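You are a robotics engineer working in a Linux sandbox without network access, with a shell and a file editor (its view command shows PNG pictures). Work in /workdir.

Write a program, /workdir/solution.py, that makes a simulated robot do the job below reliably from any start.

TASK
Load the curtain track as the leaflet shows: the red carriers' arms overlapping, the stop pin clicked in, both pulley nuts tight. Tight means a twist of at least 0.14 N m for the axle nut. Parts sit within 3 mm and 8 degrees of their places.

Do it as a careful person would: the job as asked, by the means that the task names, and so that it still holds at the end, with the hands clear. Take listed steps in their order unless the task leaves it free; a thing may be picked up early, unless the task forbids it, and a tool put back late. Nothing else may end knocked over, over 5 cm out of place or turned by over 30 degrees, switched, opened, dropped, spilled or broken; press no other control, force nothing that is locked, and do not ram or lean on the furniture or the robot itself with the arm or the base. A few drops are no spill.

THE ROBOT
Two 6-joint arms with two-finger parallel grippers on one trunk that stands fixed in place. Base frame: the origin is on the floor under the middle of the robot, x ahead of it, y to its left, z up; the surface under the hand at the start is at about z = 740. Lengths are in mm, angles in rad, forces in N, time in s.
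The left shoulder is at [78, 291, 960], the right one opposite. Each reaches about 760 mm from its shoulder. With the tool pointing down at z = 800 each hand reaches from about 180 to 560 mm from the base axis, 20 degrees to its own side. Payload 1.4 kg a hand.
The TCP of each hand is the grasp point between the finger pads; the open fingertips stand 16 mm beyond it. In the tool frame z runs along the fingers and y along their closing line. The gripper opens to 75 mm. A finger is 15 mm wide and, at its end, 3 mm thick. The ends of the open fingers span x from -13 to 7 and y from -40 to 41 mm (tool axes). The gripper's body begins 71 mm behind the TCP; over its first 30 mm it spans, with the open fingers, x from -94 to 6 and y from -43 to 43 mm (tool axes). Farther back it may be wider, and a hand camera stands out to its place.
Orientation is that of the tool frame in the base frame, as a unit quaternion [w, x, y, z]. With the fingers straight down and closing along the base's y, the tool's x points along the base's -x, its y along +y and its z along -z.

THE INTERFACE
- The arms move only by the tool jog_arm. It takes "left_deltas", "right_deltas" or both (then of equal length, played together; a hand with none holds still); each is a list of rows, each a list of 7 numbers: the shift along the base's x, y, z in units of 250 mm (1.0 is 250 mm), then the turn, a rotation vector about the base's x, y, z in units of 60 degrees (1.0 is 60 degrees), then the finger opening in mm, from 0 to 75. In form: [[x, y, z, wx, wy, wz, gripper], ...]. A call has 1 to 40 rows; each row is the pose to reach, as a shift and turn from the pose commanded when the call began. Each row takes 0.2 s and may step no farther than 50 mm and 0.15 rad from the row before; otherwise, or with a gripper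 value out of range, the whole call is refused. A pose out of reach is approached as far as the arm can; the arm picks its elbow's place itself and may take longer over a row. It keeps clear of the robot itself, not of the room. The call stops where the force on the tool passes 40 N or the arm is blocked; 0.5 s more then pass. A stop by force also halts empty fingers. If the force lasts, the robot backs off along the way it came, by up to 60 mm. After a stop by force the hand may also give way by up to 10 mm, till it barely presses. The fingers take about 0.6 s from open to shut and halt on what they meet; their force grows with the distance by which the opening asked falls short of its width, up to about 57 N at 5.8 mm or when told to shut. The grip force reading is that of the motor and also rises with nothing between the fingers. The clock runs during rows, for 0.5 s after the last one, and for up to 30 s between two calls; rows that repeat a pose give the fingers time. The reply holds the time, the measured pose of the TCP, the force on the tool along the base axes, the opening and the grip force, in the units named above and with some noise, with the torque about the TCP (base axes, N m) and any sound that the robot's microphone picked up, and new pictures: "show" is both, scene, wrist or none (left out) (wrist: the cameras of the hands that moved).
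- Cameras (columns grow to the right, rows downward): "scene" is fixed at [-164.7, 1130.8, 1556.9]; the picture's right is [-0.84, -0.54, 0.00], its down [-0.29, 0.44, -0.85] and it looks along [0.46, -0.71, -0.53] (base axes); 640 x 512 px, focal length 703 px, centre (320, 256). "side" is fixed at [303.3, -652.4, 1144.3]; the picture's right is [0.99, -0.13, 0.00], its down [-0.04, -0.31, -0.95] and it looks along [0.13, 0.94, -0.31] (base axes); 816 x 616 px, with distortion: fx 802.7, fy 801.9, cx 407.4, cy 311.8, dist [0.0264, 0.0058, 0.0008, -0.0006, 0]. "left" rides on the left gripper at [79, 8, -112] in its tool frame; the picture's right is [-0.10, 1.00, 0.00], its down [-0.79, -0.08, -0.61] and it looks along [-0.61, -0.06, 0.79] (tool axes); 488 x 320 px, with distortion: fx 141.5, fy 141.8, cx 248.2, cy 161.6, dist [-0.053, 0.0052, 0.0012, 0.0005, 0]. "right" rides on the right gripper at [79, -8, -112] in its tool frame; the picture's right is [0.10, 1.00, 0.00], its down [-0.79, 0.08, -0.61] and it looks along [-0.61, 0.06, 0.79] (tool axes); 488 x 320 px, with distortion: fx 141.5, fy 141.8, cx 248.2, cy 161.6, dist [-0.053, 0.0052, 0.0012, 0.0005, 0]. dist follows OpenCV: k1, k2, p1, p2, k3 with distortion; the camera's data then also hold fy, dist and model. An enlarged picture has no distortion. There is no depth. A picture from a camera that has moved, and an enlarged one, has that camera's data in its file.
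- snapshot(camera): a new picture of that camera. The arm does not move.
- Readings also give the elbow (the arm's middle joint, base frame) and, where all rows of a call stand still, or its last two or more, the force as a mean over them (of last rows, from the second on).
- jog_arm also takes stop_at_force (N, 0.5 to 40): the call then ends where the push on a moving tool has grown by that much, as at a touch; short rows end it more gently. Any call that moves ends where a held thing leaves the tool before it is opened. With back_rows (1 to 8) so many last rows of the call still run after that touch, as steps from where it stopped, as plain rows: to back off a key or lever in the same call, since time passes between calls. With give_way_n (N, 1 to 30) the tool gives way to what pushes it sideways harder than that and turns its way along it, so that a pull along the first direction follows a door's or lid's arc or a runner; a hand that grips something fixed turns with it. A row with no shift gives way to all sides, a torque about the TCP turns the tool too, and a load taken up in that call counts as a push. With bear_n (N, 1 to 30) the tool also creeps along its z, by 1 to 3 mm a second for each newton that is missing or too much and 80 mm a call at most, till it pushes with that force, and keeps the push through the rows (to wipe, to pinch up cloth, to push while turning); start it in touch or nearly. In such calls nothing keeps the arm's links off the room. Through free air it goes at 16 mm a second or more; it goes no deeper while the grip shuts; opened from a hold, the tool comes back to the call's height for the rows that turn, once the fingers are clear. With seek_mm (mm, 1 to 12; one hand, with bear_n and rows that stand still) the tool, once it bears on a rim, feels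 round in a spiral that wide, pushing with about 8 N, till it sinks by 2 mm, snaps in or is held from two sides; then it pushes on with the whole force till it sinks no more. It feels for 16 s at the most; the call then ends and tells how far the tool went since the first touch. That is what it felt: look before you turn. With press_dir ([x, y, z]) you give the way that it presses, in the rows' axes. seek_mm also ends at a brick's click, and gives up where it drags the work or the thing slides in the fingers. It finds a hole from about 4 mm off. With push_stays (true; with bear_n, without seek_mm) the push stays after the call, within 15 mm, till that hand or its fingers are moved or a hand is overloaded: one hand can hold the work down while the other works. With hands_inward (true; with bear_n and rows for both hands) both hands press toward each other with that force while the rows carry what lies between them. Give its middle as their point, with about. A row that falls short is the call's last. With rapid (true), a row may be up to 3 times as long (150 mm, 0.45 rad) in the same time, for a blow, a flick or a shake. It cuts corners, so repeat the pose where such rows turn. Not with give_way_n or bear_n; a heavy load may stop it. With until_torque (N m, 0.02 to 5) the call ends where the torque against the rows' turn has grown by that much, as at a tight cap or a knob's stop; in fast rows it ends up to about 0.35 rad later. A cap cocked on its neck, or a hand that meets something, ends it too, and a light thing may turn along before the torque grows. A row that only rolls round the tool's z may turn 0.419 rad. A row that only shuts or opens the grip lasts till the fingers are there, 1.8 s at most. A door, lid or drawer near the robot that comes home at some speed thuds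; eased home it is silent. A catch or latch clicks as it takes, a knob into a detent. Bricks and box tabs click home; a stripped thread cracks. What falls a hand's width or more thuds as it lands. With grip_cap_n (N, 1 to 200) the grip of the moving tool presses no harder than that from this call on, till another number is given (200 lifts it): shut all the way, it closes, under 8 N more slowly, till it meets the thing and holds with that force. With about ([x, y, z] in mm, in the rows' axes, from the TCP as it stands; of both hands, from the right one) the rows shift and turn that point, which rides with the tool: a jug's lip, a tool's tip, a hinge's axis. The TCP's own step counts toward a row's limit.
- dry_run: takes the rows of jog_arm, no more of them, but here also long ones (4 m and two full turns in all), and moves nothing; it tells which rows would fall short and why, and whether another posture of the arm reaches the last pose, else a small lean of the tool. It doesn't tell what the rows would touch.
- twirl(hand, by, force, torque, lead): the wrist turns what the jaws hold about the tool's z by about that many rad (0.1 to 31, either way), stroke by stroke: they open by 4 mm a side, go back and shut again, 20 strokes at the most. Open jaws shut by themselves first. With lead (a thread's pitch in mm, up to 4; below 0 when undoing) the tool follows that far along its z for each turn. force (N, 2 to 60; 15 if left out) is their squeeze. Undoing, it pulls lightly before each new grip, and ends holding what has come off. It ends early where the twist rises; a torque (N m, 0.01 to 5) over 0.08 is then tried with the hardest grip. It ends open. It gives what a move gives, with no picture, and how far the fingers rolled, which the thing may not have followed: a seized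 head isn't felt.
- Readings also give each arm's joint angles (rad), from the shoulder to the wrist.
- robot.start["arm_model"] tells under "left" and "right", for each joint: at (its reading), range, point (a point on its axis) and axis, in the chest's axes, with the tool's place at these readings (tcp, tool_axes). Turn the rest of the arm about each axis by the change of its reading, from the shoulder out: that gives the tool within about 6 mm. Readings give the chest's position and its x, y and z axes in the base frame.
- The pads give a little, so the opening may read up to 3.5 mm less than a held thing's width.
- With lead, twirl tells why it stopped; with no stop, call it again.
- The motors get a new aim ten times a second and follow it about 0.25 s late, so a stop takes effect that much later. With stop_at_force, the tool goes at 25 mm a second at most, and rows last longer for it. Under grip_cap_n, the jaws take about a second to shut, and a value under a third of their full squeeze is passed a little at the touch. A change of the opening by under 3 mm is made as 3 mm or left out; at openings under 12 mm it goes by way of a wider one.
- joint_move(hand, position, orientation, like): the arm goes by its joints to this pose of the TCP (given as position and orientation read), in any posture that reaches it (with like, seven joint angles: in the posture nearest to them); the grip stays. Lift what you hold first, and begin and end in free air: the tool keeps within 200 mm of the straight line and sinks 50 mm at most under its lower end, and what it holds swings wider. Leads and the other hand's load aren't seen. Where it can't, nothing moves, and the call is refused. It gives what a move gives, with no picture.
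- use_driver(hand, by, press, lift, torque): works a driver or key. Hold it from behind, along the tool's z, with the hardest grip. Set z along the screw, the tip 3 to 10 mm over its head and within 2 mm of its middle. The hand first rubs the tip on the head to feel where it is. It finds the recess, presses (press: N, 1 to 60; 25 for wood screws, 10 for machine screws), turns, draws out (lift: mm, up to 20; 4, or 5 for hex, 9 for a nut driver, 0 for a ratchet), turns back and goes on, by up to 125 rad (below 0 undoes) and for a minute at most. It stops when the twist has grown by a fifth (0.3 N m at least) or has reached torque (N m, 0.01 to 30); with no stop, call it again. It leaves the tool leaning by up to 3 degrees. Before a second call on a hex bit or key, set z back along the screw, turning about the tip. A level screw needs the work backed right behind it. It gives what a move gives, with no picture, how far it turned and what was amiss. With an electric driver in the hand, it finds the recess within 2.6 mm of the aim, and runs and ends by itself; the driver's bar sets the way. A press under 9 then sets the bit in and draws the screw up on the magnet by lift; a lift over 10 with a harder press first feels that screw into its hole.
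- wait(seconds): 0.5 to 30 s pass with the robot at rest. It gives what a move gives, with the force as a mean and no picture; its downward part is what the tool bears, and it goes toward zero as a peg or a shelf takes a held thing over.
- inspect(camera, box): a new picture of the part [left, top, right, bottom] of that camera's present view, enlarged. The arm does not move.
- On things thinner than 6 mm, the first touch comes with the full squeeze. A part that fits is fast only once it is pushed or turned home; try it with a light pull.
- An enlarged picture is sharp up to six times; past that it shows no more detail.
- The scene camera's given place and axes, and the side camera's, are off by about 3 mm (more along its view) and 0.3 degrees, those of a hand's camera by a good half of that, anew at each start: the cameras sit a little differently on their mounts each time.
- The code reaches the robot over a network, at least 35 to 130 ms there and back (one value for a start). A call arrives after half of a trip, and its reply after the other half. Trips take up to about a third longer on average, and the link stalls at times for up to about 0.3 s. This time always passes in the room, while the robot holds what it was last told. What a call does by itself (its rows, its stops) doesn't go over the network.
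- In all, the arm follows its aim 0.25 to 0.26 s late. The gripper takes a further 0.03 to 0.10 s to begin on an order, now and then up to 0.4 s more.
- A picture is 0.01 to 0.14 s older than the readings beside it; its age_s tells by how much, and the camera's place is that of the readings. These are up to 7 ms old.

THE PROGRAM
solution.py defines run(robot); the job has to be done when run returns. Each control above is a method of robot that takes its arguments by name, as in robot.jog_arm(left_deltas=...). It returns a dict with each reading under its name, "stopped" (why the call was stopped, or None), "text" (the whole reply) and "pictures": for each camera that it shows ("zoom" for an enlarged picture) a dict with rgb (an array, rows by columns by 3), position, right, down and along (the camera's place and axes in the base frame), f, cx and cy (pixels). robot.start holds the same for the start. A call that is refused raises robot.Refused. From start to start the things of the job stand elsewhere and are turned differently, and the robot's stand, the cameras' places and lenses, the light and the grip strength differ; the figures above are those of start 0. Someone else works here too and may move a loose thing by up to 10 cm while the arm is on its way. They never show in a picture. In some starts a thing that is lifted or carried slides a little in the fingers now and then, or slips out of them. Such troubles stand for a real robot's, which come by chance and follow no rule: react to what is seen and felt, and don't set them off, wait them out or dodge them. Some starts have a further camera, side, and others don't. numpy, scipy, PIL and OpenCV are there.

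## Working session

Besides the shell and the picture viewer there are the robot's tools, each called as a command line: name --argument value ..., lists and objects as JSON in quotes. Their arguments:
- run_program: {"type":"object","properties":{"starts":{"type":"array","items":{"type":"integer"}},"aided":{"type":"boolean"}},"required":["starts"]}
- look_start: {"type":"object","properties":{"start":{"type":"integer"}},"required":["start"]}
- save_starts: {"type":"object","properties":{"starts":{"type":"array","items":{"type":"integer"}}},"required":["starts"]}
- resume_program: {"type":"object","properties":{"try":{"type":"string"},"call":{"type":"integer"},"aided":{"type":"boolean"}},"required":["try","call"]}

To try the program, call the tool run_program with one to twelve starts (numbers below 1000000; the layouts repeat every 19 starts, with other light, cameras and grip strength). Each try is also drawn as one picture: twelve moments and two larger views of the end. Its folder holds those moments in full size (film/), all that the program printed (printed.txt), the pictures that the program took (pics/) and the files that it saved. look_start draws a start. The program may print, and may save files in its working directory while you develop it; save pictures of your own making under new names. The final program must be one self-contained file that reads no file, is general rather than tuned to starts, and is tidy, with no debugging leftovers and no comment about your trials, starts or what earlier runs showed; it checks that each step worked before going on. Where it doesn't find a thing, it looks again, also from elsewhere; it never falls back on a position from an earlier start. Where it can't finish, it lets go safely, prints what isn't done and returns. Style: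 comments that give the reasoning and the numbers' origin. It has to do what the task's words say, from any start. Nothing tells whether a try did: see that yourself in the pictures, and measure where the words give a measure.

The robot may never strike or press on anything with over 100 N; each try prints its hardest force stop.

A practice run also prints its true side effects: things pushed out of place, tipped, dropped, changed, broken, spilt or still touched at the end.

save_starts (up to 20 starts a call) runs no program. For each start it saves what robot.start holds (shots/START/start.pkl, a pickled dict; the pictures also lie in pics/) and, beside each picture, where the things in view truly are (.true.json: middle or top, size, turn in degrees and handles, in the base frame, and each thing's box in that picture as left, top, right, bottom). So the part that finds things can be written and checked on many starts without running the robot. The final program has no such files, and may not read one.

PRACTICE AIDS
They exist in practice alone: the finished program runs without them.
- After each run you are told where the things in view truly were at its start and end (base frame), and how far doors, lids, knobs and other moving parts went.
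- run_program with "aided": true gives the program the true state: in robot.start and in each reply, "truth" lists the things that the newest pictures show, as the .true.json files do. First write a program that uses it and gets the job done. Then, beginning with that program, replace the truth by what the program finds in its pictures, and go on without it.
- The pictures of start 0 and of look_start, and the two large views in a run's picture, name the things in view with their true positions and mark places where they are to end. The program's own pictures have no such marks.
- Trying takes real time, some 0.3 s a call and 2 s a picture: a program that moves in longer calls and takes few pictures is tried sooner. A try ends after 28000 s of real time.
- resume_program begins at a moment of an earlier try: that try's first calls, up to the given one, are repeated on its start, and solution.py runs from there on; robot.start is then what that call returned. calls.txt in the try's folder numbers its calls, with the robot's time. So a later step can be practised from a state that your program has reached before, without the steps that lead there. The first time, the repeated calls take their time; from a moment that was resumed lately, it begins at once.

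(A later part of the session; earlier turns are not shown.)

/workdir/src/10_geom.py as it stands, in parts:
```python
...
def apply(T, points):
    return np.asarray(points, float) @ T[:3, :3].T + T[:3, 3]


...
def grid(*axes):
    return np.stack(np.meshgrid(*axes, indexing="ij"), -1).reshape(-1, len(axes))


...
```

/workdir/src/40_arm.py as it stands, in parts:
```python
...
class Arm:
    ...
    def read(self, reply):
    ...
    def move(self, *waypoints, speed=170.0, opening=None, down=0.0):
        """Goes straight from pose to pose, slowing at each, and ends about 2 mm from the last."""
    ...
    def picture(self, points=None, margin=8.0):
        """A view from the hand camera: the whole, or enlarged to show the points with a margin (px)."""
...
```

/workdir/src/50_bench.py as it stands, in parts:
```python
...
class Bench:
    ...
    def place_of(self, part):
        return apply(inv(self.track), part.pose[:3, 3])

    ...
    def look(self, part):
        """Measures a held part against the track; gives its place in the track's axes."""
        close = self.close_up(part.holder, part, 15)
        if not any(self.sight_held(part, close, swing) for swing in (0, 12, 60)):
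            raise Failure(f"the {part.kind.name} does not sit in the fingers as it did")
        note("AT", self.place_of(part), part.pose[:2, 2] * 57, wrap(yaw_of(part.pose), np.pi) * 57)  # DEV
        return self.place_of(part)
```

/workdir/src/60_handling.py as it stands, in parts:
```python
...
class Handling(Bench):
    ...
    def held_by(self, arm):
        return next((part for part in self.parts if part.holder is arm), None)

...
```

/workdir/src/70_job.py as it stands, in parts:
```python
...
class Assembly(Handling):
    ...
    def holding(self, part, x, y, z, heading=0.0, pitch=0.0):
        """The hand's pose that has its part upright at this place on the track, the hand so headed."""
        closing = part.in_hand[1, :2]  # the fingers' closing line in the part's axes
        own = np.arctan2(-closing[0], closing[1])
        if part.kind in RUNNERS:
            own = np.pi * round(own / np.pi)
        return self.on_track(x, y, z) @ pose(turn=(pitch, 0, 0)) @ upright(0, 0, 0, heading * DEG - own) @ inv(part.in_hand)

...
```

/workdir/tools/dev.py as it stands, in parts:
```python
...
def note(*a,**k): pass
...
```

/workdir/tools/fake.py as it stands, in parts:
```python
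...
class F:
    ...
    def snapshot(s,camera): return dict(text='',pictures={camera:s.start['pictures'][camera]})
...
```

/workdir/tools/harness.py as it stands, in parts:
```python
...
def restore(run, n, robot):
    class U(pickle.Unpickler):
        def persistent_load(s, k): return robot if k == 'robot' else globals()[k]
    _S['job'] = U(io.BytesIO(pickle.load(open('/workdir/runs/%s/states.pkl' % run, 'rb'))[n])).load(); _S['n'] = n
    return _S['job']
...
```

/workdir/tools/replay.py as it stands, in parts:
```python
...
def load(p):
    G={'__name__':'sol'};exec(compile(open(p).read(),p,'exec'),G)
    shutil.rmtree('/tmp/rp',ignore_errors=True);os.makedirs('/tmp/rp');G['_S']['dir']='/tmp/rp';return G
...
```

View /workdir/runs/020_start46/film.png

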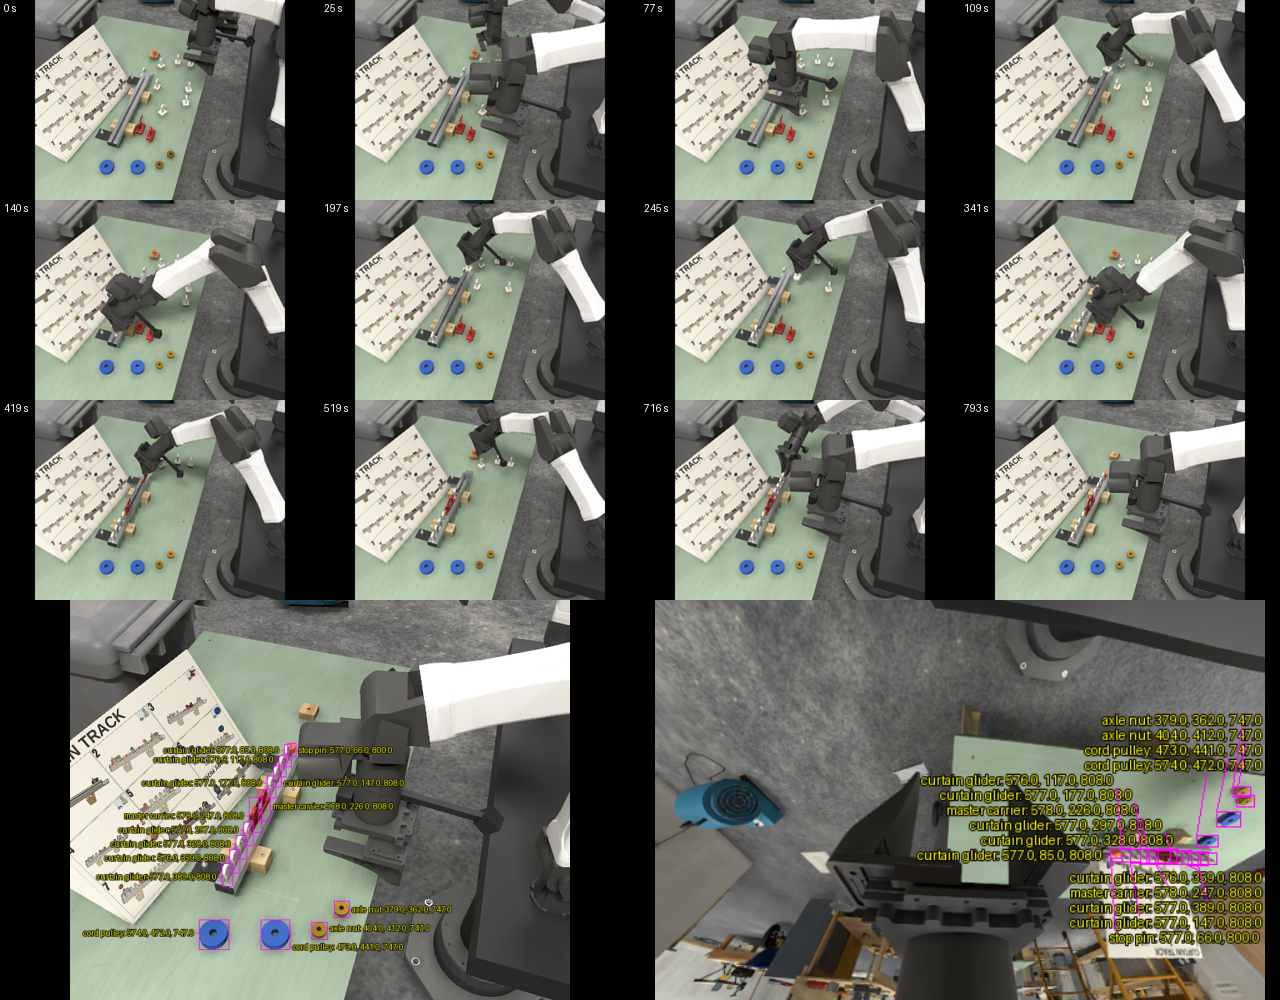

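```bash
cd /workdir && for r in 45 47; do awk '/STEP insert pin/{f=1} f' runs/020_start$r/dev.txt | grep -v "sight\|held" | cut -c1-130 | head -48; echo; done; python - <<'E'
import pickle
for r in (45,46,47):
    L=pickle.load(open(f'runs/020_start{r}/log.pkl','rb'))
    ks=set()
    for i,(n,k,rep) in enumerate(L):
        if isinstance(rep,dict):
            ks|=set(rep)
            if 'sound' in rep['text'].lower() or 'click' in rep['text']: print(r,i,[l for l in rep['text'].splitlines() if 'sound' in l.lower() or 'click' in l])
    print(ks)
E
```

```text
639 668s STEP insert pin 
639 668s TAKE right stop pin [606.5 -135.6 744.0] -4.49 5.88 16.00 6.00 
640 674s   move 14 [1.0 0.9 3.8] [-0.9 -0.9 -1.1] 
641 678s   move 16 [-1.3 -3.8 0.8] [0.0 -0.6 1.1] 
643 678s part [0.1 0.3 -0.8 0.1 0.1 -0.8] 0.88 39 #330
644 680s   move 3 [-0.7 -1.8 0.1] [-0.4 0.1 0.5] 
645 682s   move 5 [-1.0 -1.9 -2.3] [-0.7 -0.1 0.3] 
647 682s part [0.6 0.0 -0.4 0.0 0.1 -1.0] 0.81 64 #332
648 683s   aim 1 [0.6 -0.6 0.7] [0.8 0.5 -0.9] 
649 685s   fingers 0 21.80 
649 685s FAILURE the fingers missed the stop pin 
650 686s   fingers 29.80 29.80 
650 686s TAKE right stop pin [607.0 -136.2 743.9] -6.38 5.86 16.00 6.00 
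651 688s   move 4 [1.3 0.5 0.4] [-0.9 0.2 -0.4] 
652 690s   move 6 [0.1 1.8 0.3] [-0.6 -0.5 1.0] 
654 690s part [-0.2 -0.2 -0.5 0.1 0.1 0.6] 0.92 53 #334
655 692s   move 2 [-0.1 0.3 1.6] [0.0 0.3 0.7] 
656 694s   move 5 [-0.5 0.4 -0.5] [-0.7 -0.5 1.2] 
658 694s part [-0.3 0.4 -0.3 0.0 0.0 -2.3] 0.95 84 #336
658 694s   aim 0 [0.1 -0.1 -0.0] [-0.7 -0.5 1.2] 
659 696s   fingers 0 20.80 
660 698s   move 6 [-1.5 -0.3 -1.2] [-0.3 0.2 -1.5] 
662 698s AT [22.2 -176.9 72.4] [-0.7 0.1] -7.99 
663 700s   move 2 [-0.5 -0.1 -0.9] [-0.3 -0.1 -0.8] 
664 703s   move 10 [3.9 -2.3 0.3] [-0.7 -0.9 0.5] 
666 703s AT [3.2 11.5 73.0] [-0.4 0.1] 37.16 
667 705s   move 3 [0.3 -2.0 -1.3] [-1.8 -0.6 1.1] 
668 706s   aim 1 [0.9 -0.3 2.5] [0.6 0.2 0.3] 
670 706s AT [1.9 15.6 63.6] [-0.5 -0.2] 37.96 
671 708s   aim 1 [0.3 -0.9 0.8] [2.3 0.6 -0.5] 
673 708s AT [0.2 16.8 63.8] [0.0 -0.5] 38.01 
674 710s   move 5 [-1.3 -2.2 0.5] [-0.9 -0.2 -0.8] 
676 710s AT [-0.6 16.0 46.5] [0.2 -0.0] 37.36 
678 710s AT [-0.6 16.0 46.4] [0.3 -0.0] 37.30 
679 713s   move 2 [0.6 -0.1 0.7] [1.4 -0.1 1.2] 
679 713s   aim 0 [0.4 0.1 0.7] [1.4 -0.1 1.2] 
681 713s AT [-0.2 20.0 43.0] [0.4 -1.5] 37.06 
682 716s   move 4 [-0.4 -1.2 5.0] [-4.3 -2.8 6.1] 
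684 716s AT [-0.1 20.1 42.7] [0.3 -1.0] 37.13 
686 716s AT [-0.1 20.1 42.7] [0.4 -1.0] 37.05 
687 719s   move 2 [0.7 -2.1 1.6] [-2.0 -2.1 3.4] 
688 720s   aim 1 [0.4 -0.8 2.7] [1.0 0.0 2.6] 
690 720s AT [-0.2 19.8 42.9] [0.5 -1.0] 37.09 
698 728s   aim 7 [-0.8 -2.1 -0.5] [0.0 -0.4 -3.9] 
700 728s AT [-0.2 20.0 42.7] [0.0 -1.3] 37.66 
706 734s   aim 6 [-0.3 -0.7 0.2] [-1.4 -0.7 1.1] 
708 734s AT [-0.1 20.1 42.6] [0.0 -1.3] 37.84 
709 736s   move 4 [0.5 -3.1 5.2] [-3.8 -1.7 5.9] 

663 667s STEP insert pin 
663 667s TAKE right stop pin [599.0 -135.3 744.0] -0.63 5.95 16.00 6.00 
664 672s   move 14 [-1.0 0.0 3.4] [-0.4 -0.1 -0.9] 
665 676s   move 16 [-0.8 -0.7 -1.1] [-0.9 0.4 0.6] 
667 676s part [0.2 1.8 -1.4 0.2 0.3 3.9] 0.92 47 #336
668 678s   move 3 [-0.7 0.3 -0.7] [-0.1 -0.6 0.1] 
669 680s   move 4 [-1.5 -0.0 -2.0] [-0.3 1.2 -0.6] 
671 680s part [0.6 -0.3 -0.7 0.1 0.1 -0.6] 0.92 62 #338
672 682s   aim 1 [0.1 0.7 0.4] [-0.4 -0.2 0.3] 
673 683s   fingers 0 26.90 
673 683s FAILURE the fingers missed the stop pin 
674 684s   fingers 34.90 35.00 
674 684s TAKE right stop pin [598.4 -136.3 743.8] 2.43 5.99 16.00 6.00 
675 686s   move 4 [1.4 0.6 -0.8] [0.1 0.7 -1.1] 
676 688s   move 4 [0.5 1.5 -0.2] [0.0 0.0 0.6] 
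678 688s part [-0.1 0.6 -0.4 0.0 0.1 -0.1] 0.89 40 #340
679 690s   move 2 [-0.3 0.1 -0.6] [0.0 0.2 0.5] 
680 691s   move 4 [-1.9 -0.8 -0.4] [0.5 -0.4 0.9] 
682 691s part [0.2 0.4 -0.2 0.0 0.0 -0.1] 0.94 60 #342
683 693s   aim 1 [-0.9 -0.5 1.2] [0.7 1.3 -0.5] 
684 694s   fingers 0 20.10 
685 696s   move 6 [-1.2 0.3 -1.7] [-0.3 -0.2 -0.4] 
687 696s AT [22.8 -176.1 72.3] [0.1 0.2] 2.34 
688 698s   move 2 [-0.6 -0.5 -2.1] [0.3 0.8 -0.7] 
689 701s   move 11 [0.1 -2.7 -1.6] [-1.0 -0.8 0.1] 
691 701s AT [-0.3 9.4 70.3] [0.2 0.3] 54.61 
692 703s   move 3 [1.8 -1.3 2.4] [-0.7 0.4 0.3] 
695 706s   aim 3 [0.9 -0.5 -0.4] [-2.1 -0.8 0.7] 
697 706s AT [0.1 17.9 62.4] [-0.5 -0.3] 56.23 
698 709s   move 5 [-0.5 -1.7 -1.0] [-1.5 -1.4 0.7] 
700 709s AT [-0.4 16.7 44.3] [0.3 0.0] 55.05 
702 709s AT [-0.4 16.8 44.3] [0.4 -0.0] 55.06 
703 712s   move 2 [-0.0 -1.9 1.6] [-1.0 -0.1 0.7] 
705 713s   aim 2 [-0.2 -0.4 0.6] [-1.1 0.6 -0.9] 
707 713s AT [-0.1 20.2 43.4] [-0.4 -2.3] 55.51 
708 716s   move 4 [-0.3 -0.2 5.5] [-4.9 -2.4 5.5] 
710 716s AT [0.1 20.7 42.4] [0.4 -0.4] 55.28 
712 716s AT [0.2 20.8 42.4] [0.3 -0.3] 55.30 
713 719s   move 2 [0.4 -0.7 1.5] [-1.1 -1.9 1.6] 
713 719s   aim 0 [0.4 -0.3 1.5] [-1.1 -1.9 1.6] 
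715 719s AT [0.1 20.7 42.5] [0.2 -0.4] 55.29 
716 721s   move 4 [0.6 -1.3 5.2] [-1.0 -1.9 8.1] 
718 721s AT [0.4 21.6 41.4] [0.6 0.8] 55.33 
720 721s AT [0.4 21.5 41.4] [0.7 1.1] 55.33 
721 724s   move 2 [0.6 1.7 1.0] [4.1 3.2 -0.2] 
729 731s   aim 7 [1.0 1.3 0.3] [1.7 0.5 1.6] 
731 731s AT [0.3 21.4 41.5] [0.2 0.2] 54.47 
738 738s   aim 7 [1.0 0.7 -1.3] [-0.1 0.0 -0.6] 

{'right_orientation', 'left_joint angles', '2.58 times; it has an f, cx and cy of its own', '3.44 times; it has an f, cx and cy of its own', '3.03 times; it has an f, cx and cy of its own', '2.84 times; it has an f, cx and cy of its own', '3.11 times; it has an f, cx and cy of its own', '1.97 times; it has an f, cx and cy of its own', 'pictures', '3.24 times; it has an f, cx and cy of its own', '3.00 times; it has an f, cx and cy of its own', '3.30 times; it has an f, cx and cy of its own', 'left_orientation', '3.02 times; it has an f, cx and cy of its own', '2.71 times; it has an f, cx and cy of its own', '2.95 times; it has an f, cx and cy of its own', '3.42 times; it has an f, cx and cy of its own', '1.52 times; it has an f, cx and cy of its own', '2.96 times; it has an f, cx and cy of its own', 'left_mean force', 'chest axes', 'left_opening', 'stopped', '2.69 times; it has an f, cx and cy of its own', '2.83 times; it has an f, cx and cy of its own', 'right_mean force', '3.38 times; it has an f, cx and cy of its own', 'right_contact_force', '2.89 times; it has an f, cx and cy of its own', '3.14 times; it has an f, cx and cy of its own', '3.28 times; it has an f, cx and cy of its own', '2.74 times; it has an f, cx and cy of its own', '4.26 times; it has an f, cx and cy of its own', '3.52 times; it has an f, cx and cy of its own', '2.94 times; it has an f, cx and cy of its own', '3.18 times; it has an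 f, cx and cy of its own', '3.57 times; it has an f, cx and cy of its own', '3.37 times; it has an f, cx and cy of its own', '3.08 times; it has an f, cx and cy of its own', '3.36 times; it has an f, cx and cy of its own', '3.07 times; it has an f, cx and cy of its own', '2.87 times; it has an f, cx and cy of its own', 'text', 'left_contact_force', 'left_elbow', '2.62 times; it has an f, cx and cy of its own', 'right_joint angles', '3.05 times; it has an f, cx and cy of its own', "right joints allow a turn about the tool's z of", '3.06 times; it has an f, cx and cy of its own', 'time', '3.15 times; it has an f, cx and cy of its own', '2.82 times; it has an f, cx and cy of its own', '3.04 times; it has an f, cx and cy of its own', '1.92 times; it has an f, cx and cy of its own', '3.46 times; it has an f, cx and cy of its own', 'right_opening', '3.51 times; it has an f, cx and cy of its own', '4.13 times; it has an f, cx and cy of its own', '2.92 times; it has an f, cx and cy of its own', '2.91 times; it has an f, cx and cy of its own', '3.48 times; it has an f, cx and cy of its own', 'taken', '3.33 times; it has an f, cx and cy of its own', '3.29 times; it has an f, cx and cy of its own', 'right_elbow', '2.72 times; it has an f, cx and cy of its own', '3.12 times; it has an f, cx and cy of its own', '3.10 times; it has an f, cx and cy of its own', '1.93 times; it has an f, cx and cy of its own', 'left_position', '3.27 times; it has an f, cx and cy of its own', 'right_finger_force', '3.43 times; it has an f, cx and cy of its own', 'arm_model', '3.25 times; it has an f, cx and cy of its own', '3.21 times; it has an f, cx and cy of its own', '2.98 times; it has an f, cx and cy of its own', '3.40 times; it has an f, cx and cy of its own', '2.99 times; it has an f, cx and cy of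 its own', '3.09 times; it has an f, cx and cy of its own', '3.45 times; it has an f, cx and cy of its own', 'right_position', '1.94 times; it has an f, cx and cy of its own', "left joints allow a turn about the tool's z of", '3.47 times; it has an f, cx and cy of its own', '3.13 times; it has an f, cx and cy of its own', 'chest position', 'right_wrist_torque', '3.41 times; it has an f, cx and cy of its own', 'left_wrist_torque', 'left_finger_force', '2.97 times; it has an f, cx and cy of its own', '2.73 times; it has an f, cx and cy of its own', '3.50 times; it has an f, cx and cy of its own', '3.32 times; it has an f, cx and cy of its own', '1.68 times; it has an f, cx and cy of its own'}
{'right_orientation', 'left_joint angles', '3.03 times; it has an f, cx and cy of its own', '2.90 times; it has an f, cx and cy of its own', '3.11 times; it has an f, cx and cy of its own', '3.24 times; it has an f, cx and cy of its own', 'pictures', '1.95 times; it has an f, cx and cy of its own', '3.00 times; it has an f, cx and cy of its own', '3.30 times; it has an f, cx and cy of its own', 'left_orientation', '3.02 times; it has an f, cx and cy of its own', '3.26 times; it has an f, cx and cy of its own', '2.71 times; it has an f, cx and cy of its own', '2.44 times; it has an f, cx and cy of its own', '2.78 times; it has an f, cx and cy of its own', '2.95 times; it has an f, cx and cy of its own', '3.42 times; it has an f, cx and cy of its own', '3.31 times; it has an f, cx and cy of its own', '1.53 times; it has an f, cx and cy of its own', '1.67 times; it has an f, cx and cy of its own', '2.96 times; it has an f, cx and cy of its own', 'left_mean force', 'chest axes', 'left_opening', 'stopped', '1.98 times; it has an f, cx and cy of its own', '2.83 times; it has an f, cx and cy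 of its own', 'right_mean force', '4.09 times; it has an f, cx and cy of its own', '3.39 times; it has an f, cx and cy of its own', '3.19 times; it has an f, cx and cy of its own', '3.38 times; it has an f, cx and cy of its own', 'right_contact_force', '2.89 times; it has an f, cx and cy of its own', '2.74 times; it has an f, cx and cy of its own', '3.14 times; it has an f, cx and cy of its own', '2.94 times; it has an f, cx and cy of its own', '3.18 times; it has an f, cx and cy of its own', '3.08 times; it has an f, cx and cy of its own', '3.36 times; it has an f, cx and cy of its own', '3.07 times; it has an f, cx and cy of its own', '2.87 times; it has an f, cx and cy of its own', '1.62 times; it has an f, cx and cy of its own', 'text', 'left_contact_force', 'left_elbow', '2.62 times; it has an f, cx and cy of its own', 'right_joint angles', '3.05 times; it has an f, cx and cy of its own', '1.55 times; it has an f, cx and cy of its own', "right joints allow a turn about the tool's z of", '3.34 times; it has an f, cx and cy of its own', '3.06 times; it has an f, cx and cy of its own', 'time', '3.15 times; it has an f, cx and cy of its own', '1.96 times; it has an f, cx and cy of its own', '3.04 times; it has an f, cx and cy of its own', '1.92 times; it has an f, cx and cy of its own', 'right_opening', '3.51 times; it has an f, cx and cy of its own', '1.99 times; it has an f, cx and cy of its own', '3.01 times; it has an f, cx and cy of its own', '2.92 times; it has an f, cx and cy of its own', '3.48 times; it has an f, cx and cy of its own', '2.76 times; it has an f, cx and cy of its own', '2.91 times; it has an f, cx and cy of its own', 'taken', '2.93 times; it has an f, cx and cy of its own', '3.33 times; it has an f, cx and cy of its own', '3.29 times; it has an f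, cx and cy of its own', 'right_elbow', '3.22 times; it has an f, cx and cy of its own', '1.63 times; it has an f, cx and cy of its own', '2.72 times; it has an f, cx and cy of its own', '3.12 times; it has an f, cx and cy of its own', '2.50 times; it has an f, cx and cy of its own', '3.10 times; it has an f, cx and cy of its own', '1.93 times; it has an f, cx and cy of its own', 'left_position', '3.27 times; it has an f, cx and cy of its own', 'right_finger_force', 'arm_model', '3.25 times; it has an f, cx and cy of its own', '3.23 times; it has an f, cx and cy of its own', '2.98 times; it has an f, cx and cy of its own', '3.40 times; it has an f, cx and cy of its own', '2.99 times; it has an f, cx and cy of its own', '3.09 times; it has an f, cx and cy of its own', '3.45 times; it has an f, cx and cy of its own', '3.35 times; it has an f, cx and cy of its own', 'stopped in row 5 (right hand)', 'right_position', '1.94 times; it has an f, cx and cy of its own', "left joints allow a turn about the tool's z of", '3.47 times; it has an f, cx and cy of its own', 'chest position', 'right_wrist_torque', 'left_wrist_torque', 'left_finger_force', '2.00 times; it has an f, cx and cy of its own', '2.97 times; it has an f, cx and cy of its own', '2.73 times; it has an f, cx and cy of its own', '3.50 times; it has an f, cx and cy of its own', '1.56 times; it has an f, cx and cy of its own', '2.57 times; it has an f, cx and cy of its own', '3.32 times; it has an f, cx and cy of its own', '2.61 times; it has an f, cx and cy of its own', '3.49 times; it has an f, cx and cy of its own', '2.75 times; it has an f, cx and cy of its own', '2.80 times; it has an f, cx and cy of its own'}
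{'right_orientation', 'left_joint angles', '2.58 times; it has an f, cx and cy of its own', '3.03 times; it has an f, cx and cy of its own', '2.84 times; it has an f, cx and cy of its own', '3.11 times; it has an f, cx and cy of its own', '3.24 times; it has an f, cx and cy of its own', 'pictures', '3.59 times; it has an f, cx and cy of its own', '1.95 times; it has an f, cx and cy of its own', '3.00 times; it has an f, cx and cy of its own', '3.30 times; it has an f, cx and cy of its own', 'left_orientation', '3.02 times; it has an f, cx and cy of its own', '3.26 times; it has an f, cx and cy of its own', '2.71 times; it has an f, cx and cy of its own', '2.95 times; it has an f, cx and cy of its own', '3.31 times; it has an f, cx and cy of its own', '1.67 times; it has an f, cx and cy of its own', '2.96 times; it has an f, cx and cy of its own', 'left_mean force', 'chest axes', 'left_opening', 'stopped', 'right_mean force', '1.58 times; it has an f, cx and cy of its own', '3.39 times; it has an f, cx and cy of its own', '3.19 times; it has an f, cx and cy of its own', 'right_contact_force', '3.71 times; it has an f, cx and cy of its own', '3.52 times; it has an f, cx and cy of its own', '3.60 times; it has an f, cx and cy of its own', '2.94 times; it has an f, cx and cy of its own', '3.37 times; it has an f, cx and cy of its own', '3.08 times; it has an f, cx and cy of its own', '3.36 times; it has an f, cx and cy of its own', '3.07 times; it has an f, cx and cy of its own', 'text', 'left_contact_force', 'left_elbow', 'right_joint angles', '3.05 times; it has an f, cx and cy of its own', '2.81 times; it has an f, cx and cy of its own', "right joints allow a turn about the tool's z of", '3.34 times; it has an f, cx and cy of its own', '3.74 times; it has an f, cx and cy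 of its own', '3.06 times; it has an f, cx and cy of its own', 'time', '3.15 times; it has an f, cx and cy of its own', '3.73 times; it has an f, cx and cy of its own', '1.96 times; it has an f, cx and cy of its own', '3.04 times; it has an f, cx and cy of its own', '3.77 times; it has an f, cx and cy of its own', 'right_opening', '3.51 times; it has an f, cx and cy of its own', '2.88 times; it has an f, cx and cy of its own', '3.75 times; it has an f, cx and cy of its own', '3.01 times; it has an f, cx and cy of its own', '2.60 times; it has an f, cx and cy of its own', '2.76 times; it has an f, cx and cy of its own', 'taken', '3.33 times; it has an f, cx and cy of its own', '2.93 times; it has an f, cx and cy of its own', '3.76 times; it has an f, cx and cy of its own', '3.29 times; it has an f, cx and cy of its own', '3.72 times; it has an f, cx and cy of its own', 'right_elbow', '3.22 times; it has an f, cx and cy of its own', '3.17 times; it has an f, cx and cy of its own', '3.12 times; it has an f, cx and cy of its own', '3.10 times; it has an f, cx and cy of its own', 'left_position', '3.27 times; it has an f, cx and cy of its own', 'right_finger_force', 'arm_model', '3.25 times; it has an f, cx and cy of its own', '3.21 times; it has an f, cx and cy of its own', '2.98 times; it has an f, cx and cy of its own', '3.40 times; it has an f, cx and cy of its own', '2.99 times; it has an f, cx and cy of its own', '3.09 times; it has an f, cx and cy of its own', '3.35 times; it has an f, cx and cy of its own', 'right_position', '1.94 times; it has an f, cx and cy of its own', '4.46 times; it has an f, cx and cy of its own', '2.75 times; it has an f, cx and cy of its own', "left joints allow a turn about the tool's z of", '4.45 times; it has an f, cx and cy of its own', 'chest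 position', 'right_wrist_torque', '3.61 times; it has an f, cx and cy of its own', 'left_wrist_torque', 'left_finger_force', '2.00 times; it has an f, cx and cy of its own', '2.97 times; it has an f, cx and cy of its own', '2.73 times; it has an f, cx and cy of its own', '3.50 times; it has an f, cx and cy of its own', '3.32 times; it has an f, cx and cy of its own', '2.61 times; it has an f, cx and cy of its own', '3.49 times; it has an f, cx and cy of its own', '2.77 times; it has an f, cx and cy of its own'}
```

```bash
cd /workdir && python tools/fits.py 020_46 3 350 356 358 364 376 384 && ls start0 start0/pics && cat tools/fits.py
```

```text
start0:
pics

start0/pics:
000_left.json
000_left.png
000_right.json
000_right.png
000_scene.json
000_scene.png
000_side.json
000_side.png
"""fits.py run cols [width] n n n ... -> pics/m.png"""
import sys;sys.path.insert(0,'/workdir/tools')
from dev import *
d=sys.argv[1];d=d if d[0]=='/' else glob.glob('/workdir/runs/'+d.replace('_','_start'))[0];cols=int(sys.argv[2]);ims=[];names=[]
for n in sys.argv[3:]:
    im=np.array(Image.open(f"{d}/fits/{n.rstrip('ab')}.jpg"))
    if n[-1] in 'ab': im=im[:,:488] if n[-1]=='a' else im[:,-488:]
    ims.append(im);names.append(n)
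sheet(ims,cols,labels=names)
```

View /workdir/pics/m.png

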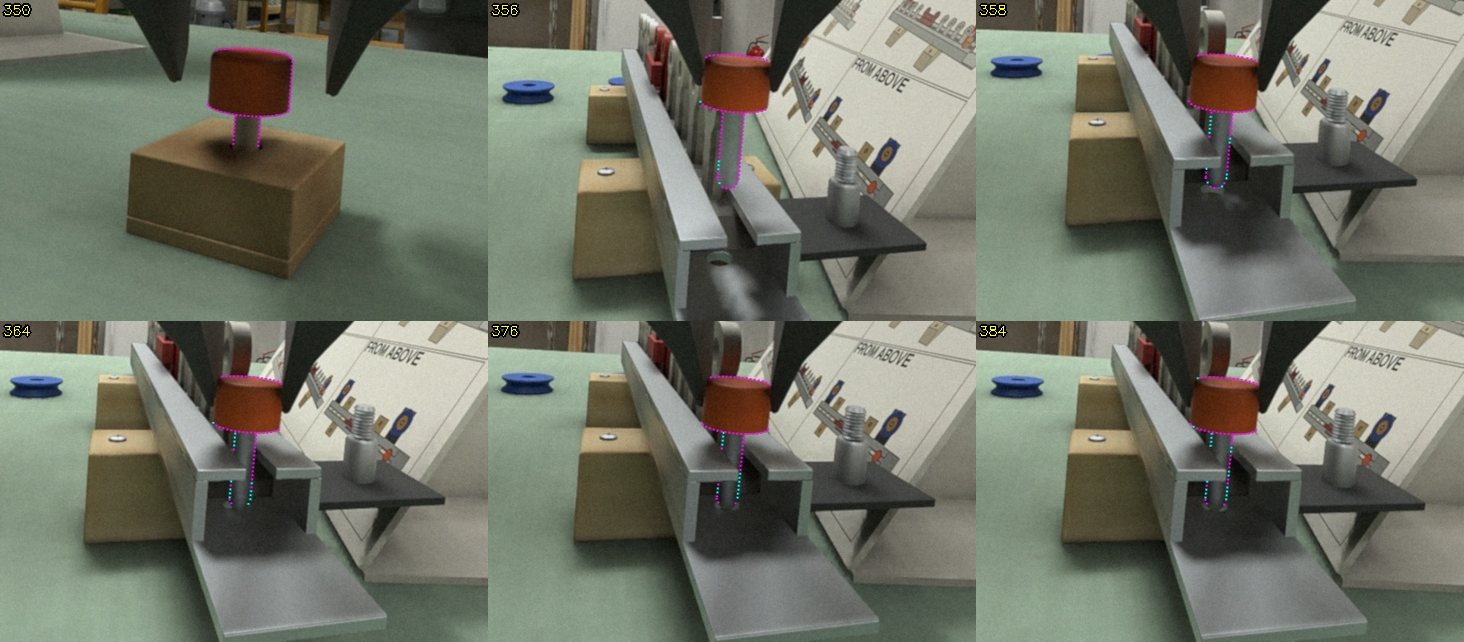

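```bash
cd /workdir && cat build.py && cp src/90_run.py /tmp/90_run_main.py && cat > src/90_run.py <<'E'


def run(robot):
    job = restore("020_start45", 681, robot)
    arm = job.right
    part = job.held_by(arm)
    def truth():
        r = robot.snapshot(camera="scene")
        for t in r.get("truth", []):
            if "pin" in str(t)[:60]: note("TRUTH", str(t)[:400])
    def zoom():
        note("zoom", view=arm.picture(apply(job.track, grid((-8, 8), (15, 26), (36, 48))), 0))
    truth(); zoom()
    for down in (0, 3, 6, 9, 12, 16, 20, 25):
        z = job.place_of(part)[2]
        arm.move(job.holding(part, 0, 20.8, z - 1, 70), speed=20, down=down)
        job.look(part); truth(); zoom()
        note("DOWN", down, arm.clicks, arm.opening)
E
python build.py; grep -n "^663\|^664\|^667" runs/020_start45/calls.txt | cut -c1-200; python - <<'E'
import json,glob
f=sorted(glob.glob('/workdir/shots/7/pics/*scene*true*'))[0]
for t in json.load(open(f)):
    if 'pin' in str(t) or 'track' in str(t): print(t)
E
```

```text
"""build.py [final] [alternative 90_run file]"""
import glob,sys
final='final' in sys.argv;alt=[a for a in sys.argv[1:] if a.endswith('.py')]
fs=sorted(glob.glob('/workdir/src/[0-9]*.py'))+alt
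s=''.join(open(f).read() for f in fs)
if final: s=''.join(l for l in s.splitlines(True) if not l.rstrip().endswith('# DEV'))
else: s+=open('/workdir/tools/harness.py').read()
compile(s,'solution.py','exec');open('/workdir/solution.py','w').write(s)
663:663 699.9 s jog_arm
664:664 702.6 s jog_arm
667:667 704.8 s jog_arm
```

resume_program --try "020_start45" --call 681 --aided true

```text
start 45: the program ran to its end; ended at 734 s after 42 calls; force stops 0; side effects: ct stop is still touched; picture: runs/021_start45/film.png
truly, at the start (base frame, mm): curtain glider middle [414.0, 141.0, 767.0], turned -109.0 degrees; curtain glider middle [367.0, 59.0, 767.0], turned -86.0 degrees; curtain glider middle [528.0, 19.0, 767.0], turned -118.0 degrees; curtain glider middle [466.0, -156.0, 767.0], turned -72.0 degrees; master carrier middle [533.0, 238.0, 767.0], turned -122.0 degrees; master carrier middle [430.0, 247.0, 767.0], turned 92.0 degrees; curtain glider middle [508.0, 158.0, 767.0], turned -67.0 degrees; curtain glider middle [419.0, 74.0, 767.0], turned -91.0 degrees; curtain glider middle [491.0, 74.0, 767.0], turned -66.0 degrees; curtain glider middle [564.0, -60.0, 767.0], turned -60.0 degrees; cord pulley middle [510.0, 388.0, 747.0], turned -82.0 degrees; cord pulley middle [497.0, 530.0, 747.0], turned -73.0 degrees; stop pin middle [602.0, -130.0, 763.0], turned -90.0 degrees; axle nut middle [424.0, 370.0, 747.0], turned -152.0 degrees; axle nut middle [400.0, 424.0, 747.0], turned 171.0 degrees
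truly, at the end (base frame, mm): curtain glider middle [576.0, 358.0, 808.0], turned -90.0 degrees; curtain glider middle [578.0, 177.0, 808.0], turned -90.0 degrees; curtain glider middle [577.0, 147.0, 808.0], turned -91.0 degrees; curtain glider middle [577.0, 86.0, 808.0], turned -90.0 degrees; master carrier middle [577.0, 247.0, 808.0], turned -89.0 degrees; master carrier middle [578.0, 226.0, 808.0], turned 90.0 degrees; curtain glider middle [577.0, 389.0, 808.0], turned -92.0 degrees; curtain glider middle [576.0, 327.0, 808.0], turned -89.0 degrees; curtain glider middle [578.0, 296.0, 808.0], turned -89.0 degrees; curtain glider middle [577.0, 117.0, 808.0], turned -91.0 degrees; cord pulley middle [510.0, 388.0, 747.0], turned -82.0 degrees; cord pulley middle [497.0, 530.0, 747.0], turned -73.0 degrees; stop pin middle [577.0, 66.0, 793.0], turned -45.0 degrees; axle nut middle [424.0, 370.0, 747.0], turned -152.0 degrees; axle nut middle [400.0, 424.0, 747.0], turned 171.0 degrees; curtain track leaflet middle [787.0, 295.0, 873.0], turned -108.0 degrees
```

```bash
cd /workdir && grep -v "sight\|held" runs/021_start45/dev.txt | cut -c1-200; python tools/fits.py 021_45 3 $(grep zoom runs/021_start45/dev.txt | sed 's/.*#//' | head -9)
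```

```text
682 0s TRUTH {'name': 'stop pin', 'centre': [577.0, 65.0, 803.0], 'size': [20.0, 20.0, 38.0], 'yaw': -45.0, 'tilt': 3, 'foot_top_z': [783.0, 823.0]} 
683 0s zoom #1
684 715s   move 4 [0.0 -1.1 1.0] [0.8 1.4 -1.6] 
686 715s AT [-0.3 19.7 43.1] [0.3 -0.2] 37.26 
687 715s TRUTH {'name': 'stop pin', 'centre': [577.0, 65.0, 803.0], 'size': [20.0, 20.0, 38.0], 'yaw': -44.0, 'tilt': 2, 'foot_top_z': [784.0, 823.0]} 
688 715s zoom #4
688 715s DOWN 0 0 18.60 
689 718s   move 2 [-0.1 -1.3 -0.9] [0.4 0.3 6.3] 
691 718s AT [0.0 20.1 42.6] [0.1 -0.3] 37.17 
692 718s TRUTH {'name': 'stop pin', 'centre': [577.0, 65.0, 803.0], 'size': [20.0, 20.0, 38.0], 'yaw': -44.0, 'tilt': 1, 'foot_top_z': [784.0, 822.0]} 
693 718s zoom #7
693 718s DOWN 3 0 18.60 
694 720s   move 2 [-0.1 -0.8 -1.8] [0.0 -0.3 7.9] 
696 720s AT [0.2 20.9 41.3] [0.2 -0.2] 37.06 
697 720s TRUTH {'name': 'stop pin', 'centre': [577.0, 66.0, 802.0], 'size': [20.0, 20.0, 38.0], 'yaw': -45.0, 'tilt': 1, 'foot_top_z': [782.0, 821.0]} 
698 720s zoom #10
698 720s DOWN 6 0 18.60 
699 723s   move 2 [0.0 0.2 -1.0] [0.1 0.1 9.9] 
701 723s AT [0.4 21.6 40.6] [0.2 0.6] 37.14 
702 723s TRUTH {'name': 'stop pin', 'centre': [577.0, 66.0, 801.0], 'size': [20.0, 20.0, 38.0], 'yaw': -45.0, 'tilt': 1, 'foot_top_z': [782.0, 820.0]} 
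703 723s zoom #13
703 723s DOWN 9 0 18.60 
704 725s   move 2 [-0.4 1.0 -0.6] [0.9 0.5 11.3] 
706 725s AT [0.5 22.1 40.3] [0.4 0.7] 37.13 
707 725s TRUTH {'name': 'stop pin', 'centre': [577.0, 66.0, 801.0], 'size': [20.0, 20.0, 38.0], 'yaw': -45.0, 'tilt': 1, 'foot_top_z': [782.0, 820.0]} 
708 725s zoom #16
708 725s DOWN 12 0 18.60 
709 728s   move 3 [-1.0 -0.3 -2.0] [1.5 0.0 14.6] 
711 728s AT [0.3 21.7 39.9] [-0.1 0.1] 37.21 
712 728s TRUTH {'name': 'stop pin', 'centre': [577.0, 66.0, 800.0], 'size': [20.0, 20.0, 38.0], 'yaw': -45.0, 'tilt': 0, 'foot_top_z': [781.0, 819.0]} 
713 728s zoom #19
713 728s DOWN 16 0 18.60 
714 730s TEXT heard: snap 
714 730s   move 2 [-1.9 1.0 -9.1] [0.3 0.2 17.1] 
716 730s AT [0.4 22.4 32.9] [-0.6 -0.7] 37.15 
717 730s TRUTH {'name': 'stop pin', 'centre': [577.0, 66.0, 793.0], 'size': [20.0, 20.0, 38.0], 'yaw': -45.0, 'tilt': 1, 'foot_top_z': [774.0, 813.0]} 
718 730s zoom #22
718 730s DOWN 20 0 18.60 
719 733s   move 3 [-2.7 0.8 -8.9] [-2.5 -3.0 23.8] 
721 733s AT [0.4 23.4 32.6] [-0.0 -0.5] 37.35 
722 733s TRUTH {'name': 'stop pin', 'centre': [577.0, 66.0, 793.0], 'size': [20.0, 20.0, 38.0], 'yaw': -45.0, 'tilt': 1, 'foot_top_z': [774.0, 812.0]} 
723 733s zoom #25
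723 733s DOWN 25 0 18.60 
723 733s END real 492 cpu 8 
```

View /workdir/pics/m.png

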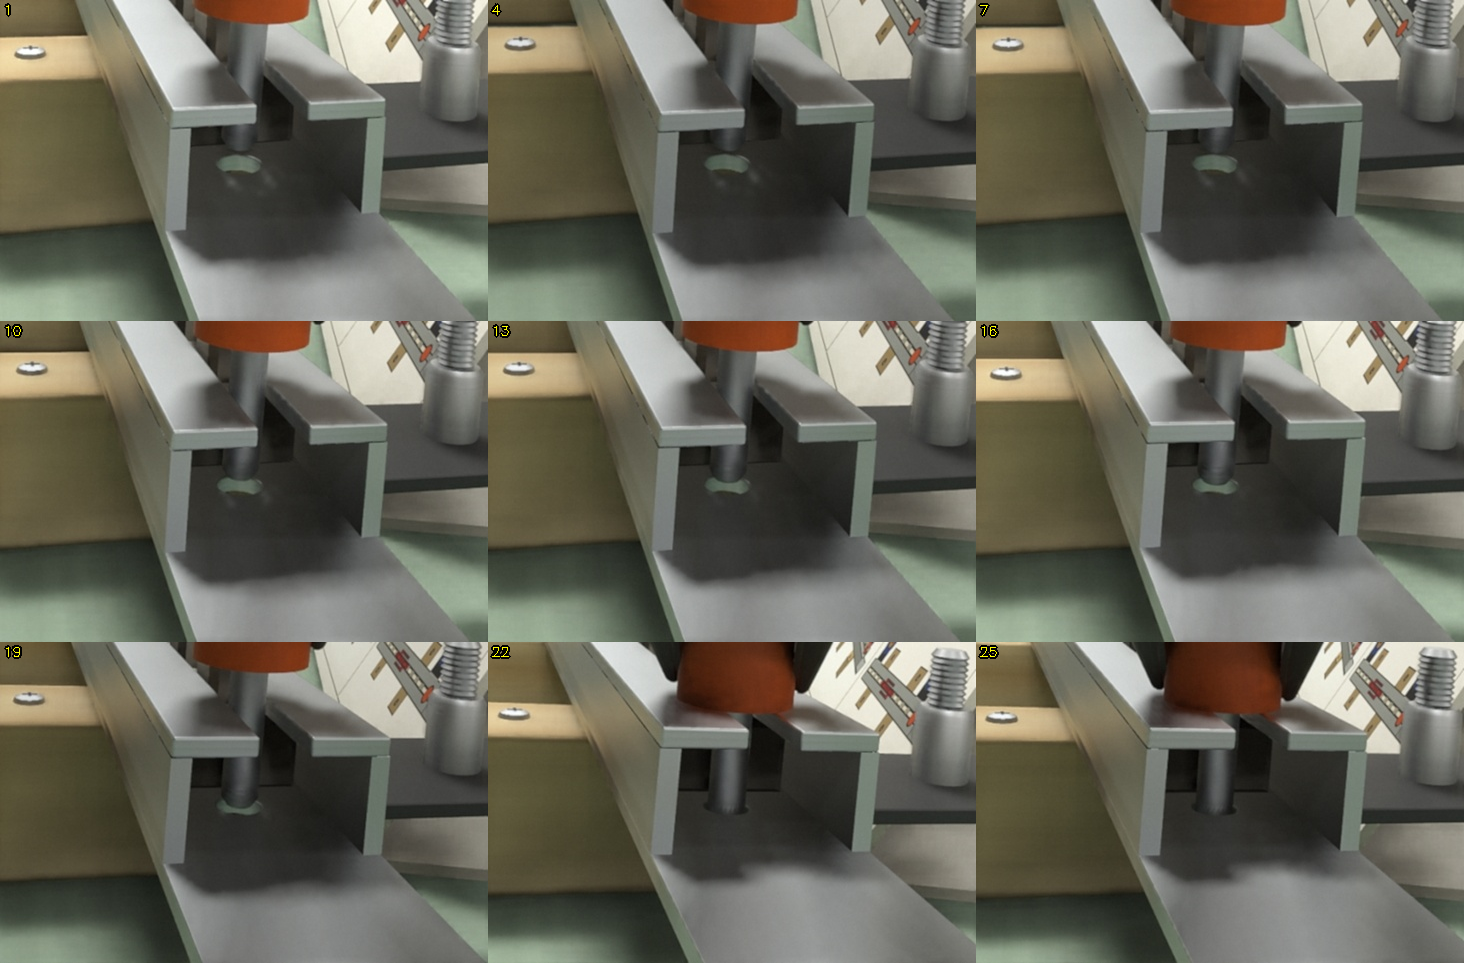

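```bash
cd /workdir && ls shots/7 shots/7/pics pics | head -80 | tr '\n' ' '; python - <<'E'
import json,glob
for f in sorted(glob.glob('/workdir/shots/7/pics/*true*'))[:3]:
    print(f); print(open(f).read()[:1200].replace('\n','').replace('  ',''))
E
```

```text
pics: m.png m0.png m1.png m2.png  shots/7: pics start.pkl  shots/7/pics: 000_left.json 000_left.png 000_left.true.json 000_right.json 000_right.png 000_right.true.json 000_scene.json 000_scene.png 000_scene.true.json 000_side.json 000_side.png 000_side.true.json /workdir/shots/7/pics/000_left.true.json
{"time_s": 0.0, "things": [{"name": "curtain glider", "centre": [414.0, 141.0, 767.0], "size": [30.0, 26.0, 54.0], "yaw": -109.0, "tilt": 0, "foot_top_z": [740.0, 794.0], "box": [132, 151, 149, 167]}, {"name": "curtain glider", "centre": [367.0, 59.0, 767.0], "size": [30.0, 26.0, 54.0], "yaw": -86.0, "tilt": 0, "foot_top_z": [740.0, 794.0], "box": [95, 139, 118, 156]}, {"name": "curtain glider", "centre": [528.0, 19.0, 767.0], "size": [30.0, 26.0, 54.0], "yaw": -118.0, "tilt": 0, "foot_top_z": [740.0, 794.0], "box": [118, 178, 134, 193]}, {"name": "curtain glider", "centre": [466.0, -156.0, 767.0], "size": [30.0, 26.0, 54.0], "yaw": -72.0, "tilt": 0, "foot_top_z": [740.0, 794.0], "box": [61, 167, 82, 183]}, {"name": "master carrier", "centre": [533.0, 238.0, 767.0], "size": [68.0, 26.0, 54.0], "yaw": -122.0, "tilt": 0, "foot_top_z": [740.0, 794.0]}, {"name": "master carrier", "centre": [430.0, 247.0, 767.0], "size": [68.0, 26.0, 54.0], "yaw": 92.0, "tilt": 0, "foot_top_z": [740.0, 794.0], "box": [165, 153, 185, 169]}, {"name": "curtain glider", "centre": [508.0, 158.0, 767.0], "size": [30.0, 26.0, 54.0], "yaw": -67.0, "tilt": 0, "foot_top_z": [740.0, 794.0], "box": [153, 172, 167, 
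/workdir/shots/7/pics/000_right.true.json
{"time_s": 0.0, "things": [{"name": "curtain glider", "centre": [414.0, 141.0, 767.0], "size": [30.0, 26.0, 54.0], "yaw": -109.0, "tilt": 0, "foot_top_z": [740.0, 794.0], "box": [331, 144, 349, 162]}, {"name": "curtain glider", "centre": [367.0, 59.0, 767.0], "size": [30.0, 26.0, 54.0], "yaw": -86.0, "tilt": 0, "foot_top_z": [740.0, 794.0], "box": [311, 124, 329, 140]}, {"name": "curtain glider", "centre": [528.0, 19.0, 767.0], "size": [30.0, 26.0, 54.0], "yaw": -118.0, "tilt": 0, "foot_top_z": [740.0, 794.0]}, {"name": "curtain glider", "centre": [466.0, -156.0, 767.0], "size": [30.0, 26.0, 54.0], "yaw": -72.0, "tilt": 0, "foot_top_z": [740.0, 794.0], "box": [226, 143, 239, 160]}, {"name": "master carrier", "centre": [533.0, 238.0, 767.0], "size": [68.0, 26.0, 54.0], "yaw": -122.0, "tilt": 0, "foot_top_z": [740.0, 794.0], "box": [342, 180, 359, 198]}, {"name": "master carrier", "centre": [430.0, 247.0, 767.0], "size": [68.0, 26.0, 54.0], "yaw": 92.0, "tilt": 0, "foot_top_z": [740.0, 794.0], "box": [356, 154, 388, 172]}, {"name": "curtain glider", "centre": [508.0, 158.0, 767.0], "size": [30.0, 26.0, 54.0], "yaw": -67.0, "tilt": 0, "foot_top_z": [740.0, 794.0], "box": [323, 171, 33
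/workdir/shots/7/pics/000_scene.true.json
{"time_s": 0.0, "things": [{"name": "curtain glider", "centre": [414.0, 141.0, 767.0], "size": [30.0, 26.0, 54.0], "yaw": -109.0, "tilt": 0, "foot_top_z": [740.0, 794.0], "box": [361, 244, 380, 276]}, {"name": "curtain glider", "centre": [367.0, 59.0, 767.0], "size": [30.0, 26.0, 54.0], "yaw": -86.0, "tilt": 0, "foot_top_z": [740.0, 794.0], "box": [389, 222, 404, 250]}, {"name": "curtain glider", "centre": [528.0, 19.0, 767.0], "size": [30.0, 26.0, 54.0], "yaw": -118.0, "tilt": 0, "foot_top_z": [740.0, 794.0], "box": [308, 205, 325, 234]}, {"name": "curtain glider", "centre": [466.0, -156.0, 767.0], "size": [30.0, 26.0, 54.0], "yaw": -72.0, "tilt": 0, "foot_top_z": [740.0, 794.0], "box": [346, 167, 360, 192]}, {"name": "master carrier", "centre": [533.0, 238.0, 767.0], "size": [68.0, 26.0, 54.0], "yaw": -122.0, "tilt": 0, "foot_top_z": [740.0, 794.0], "box": [280, 271, 307, 312]}, {"name": "master carrier", "centre": [430.0, 247.0, 767.0], "size": [68.0, 26.0, 54.0], "yaw": 92.0, "tilt": 0, "foot_top_z": [740.0, 794.0], "box": [350, 277, 367, 312]}, {"name": "curtain glider", "centre": [508.0, 158.0, 767.0], "size": [30.0, 26.0, 54.0], "yaw": -67.0, "tilt": 0, "foot_top_z": [740.0,
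```

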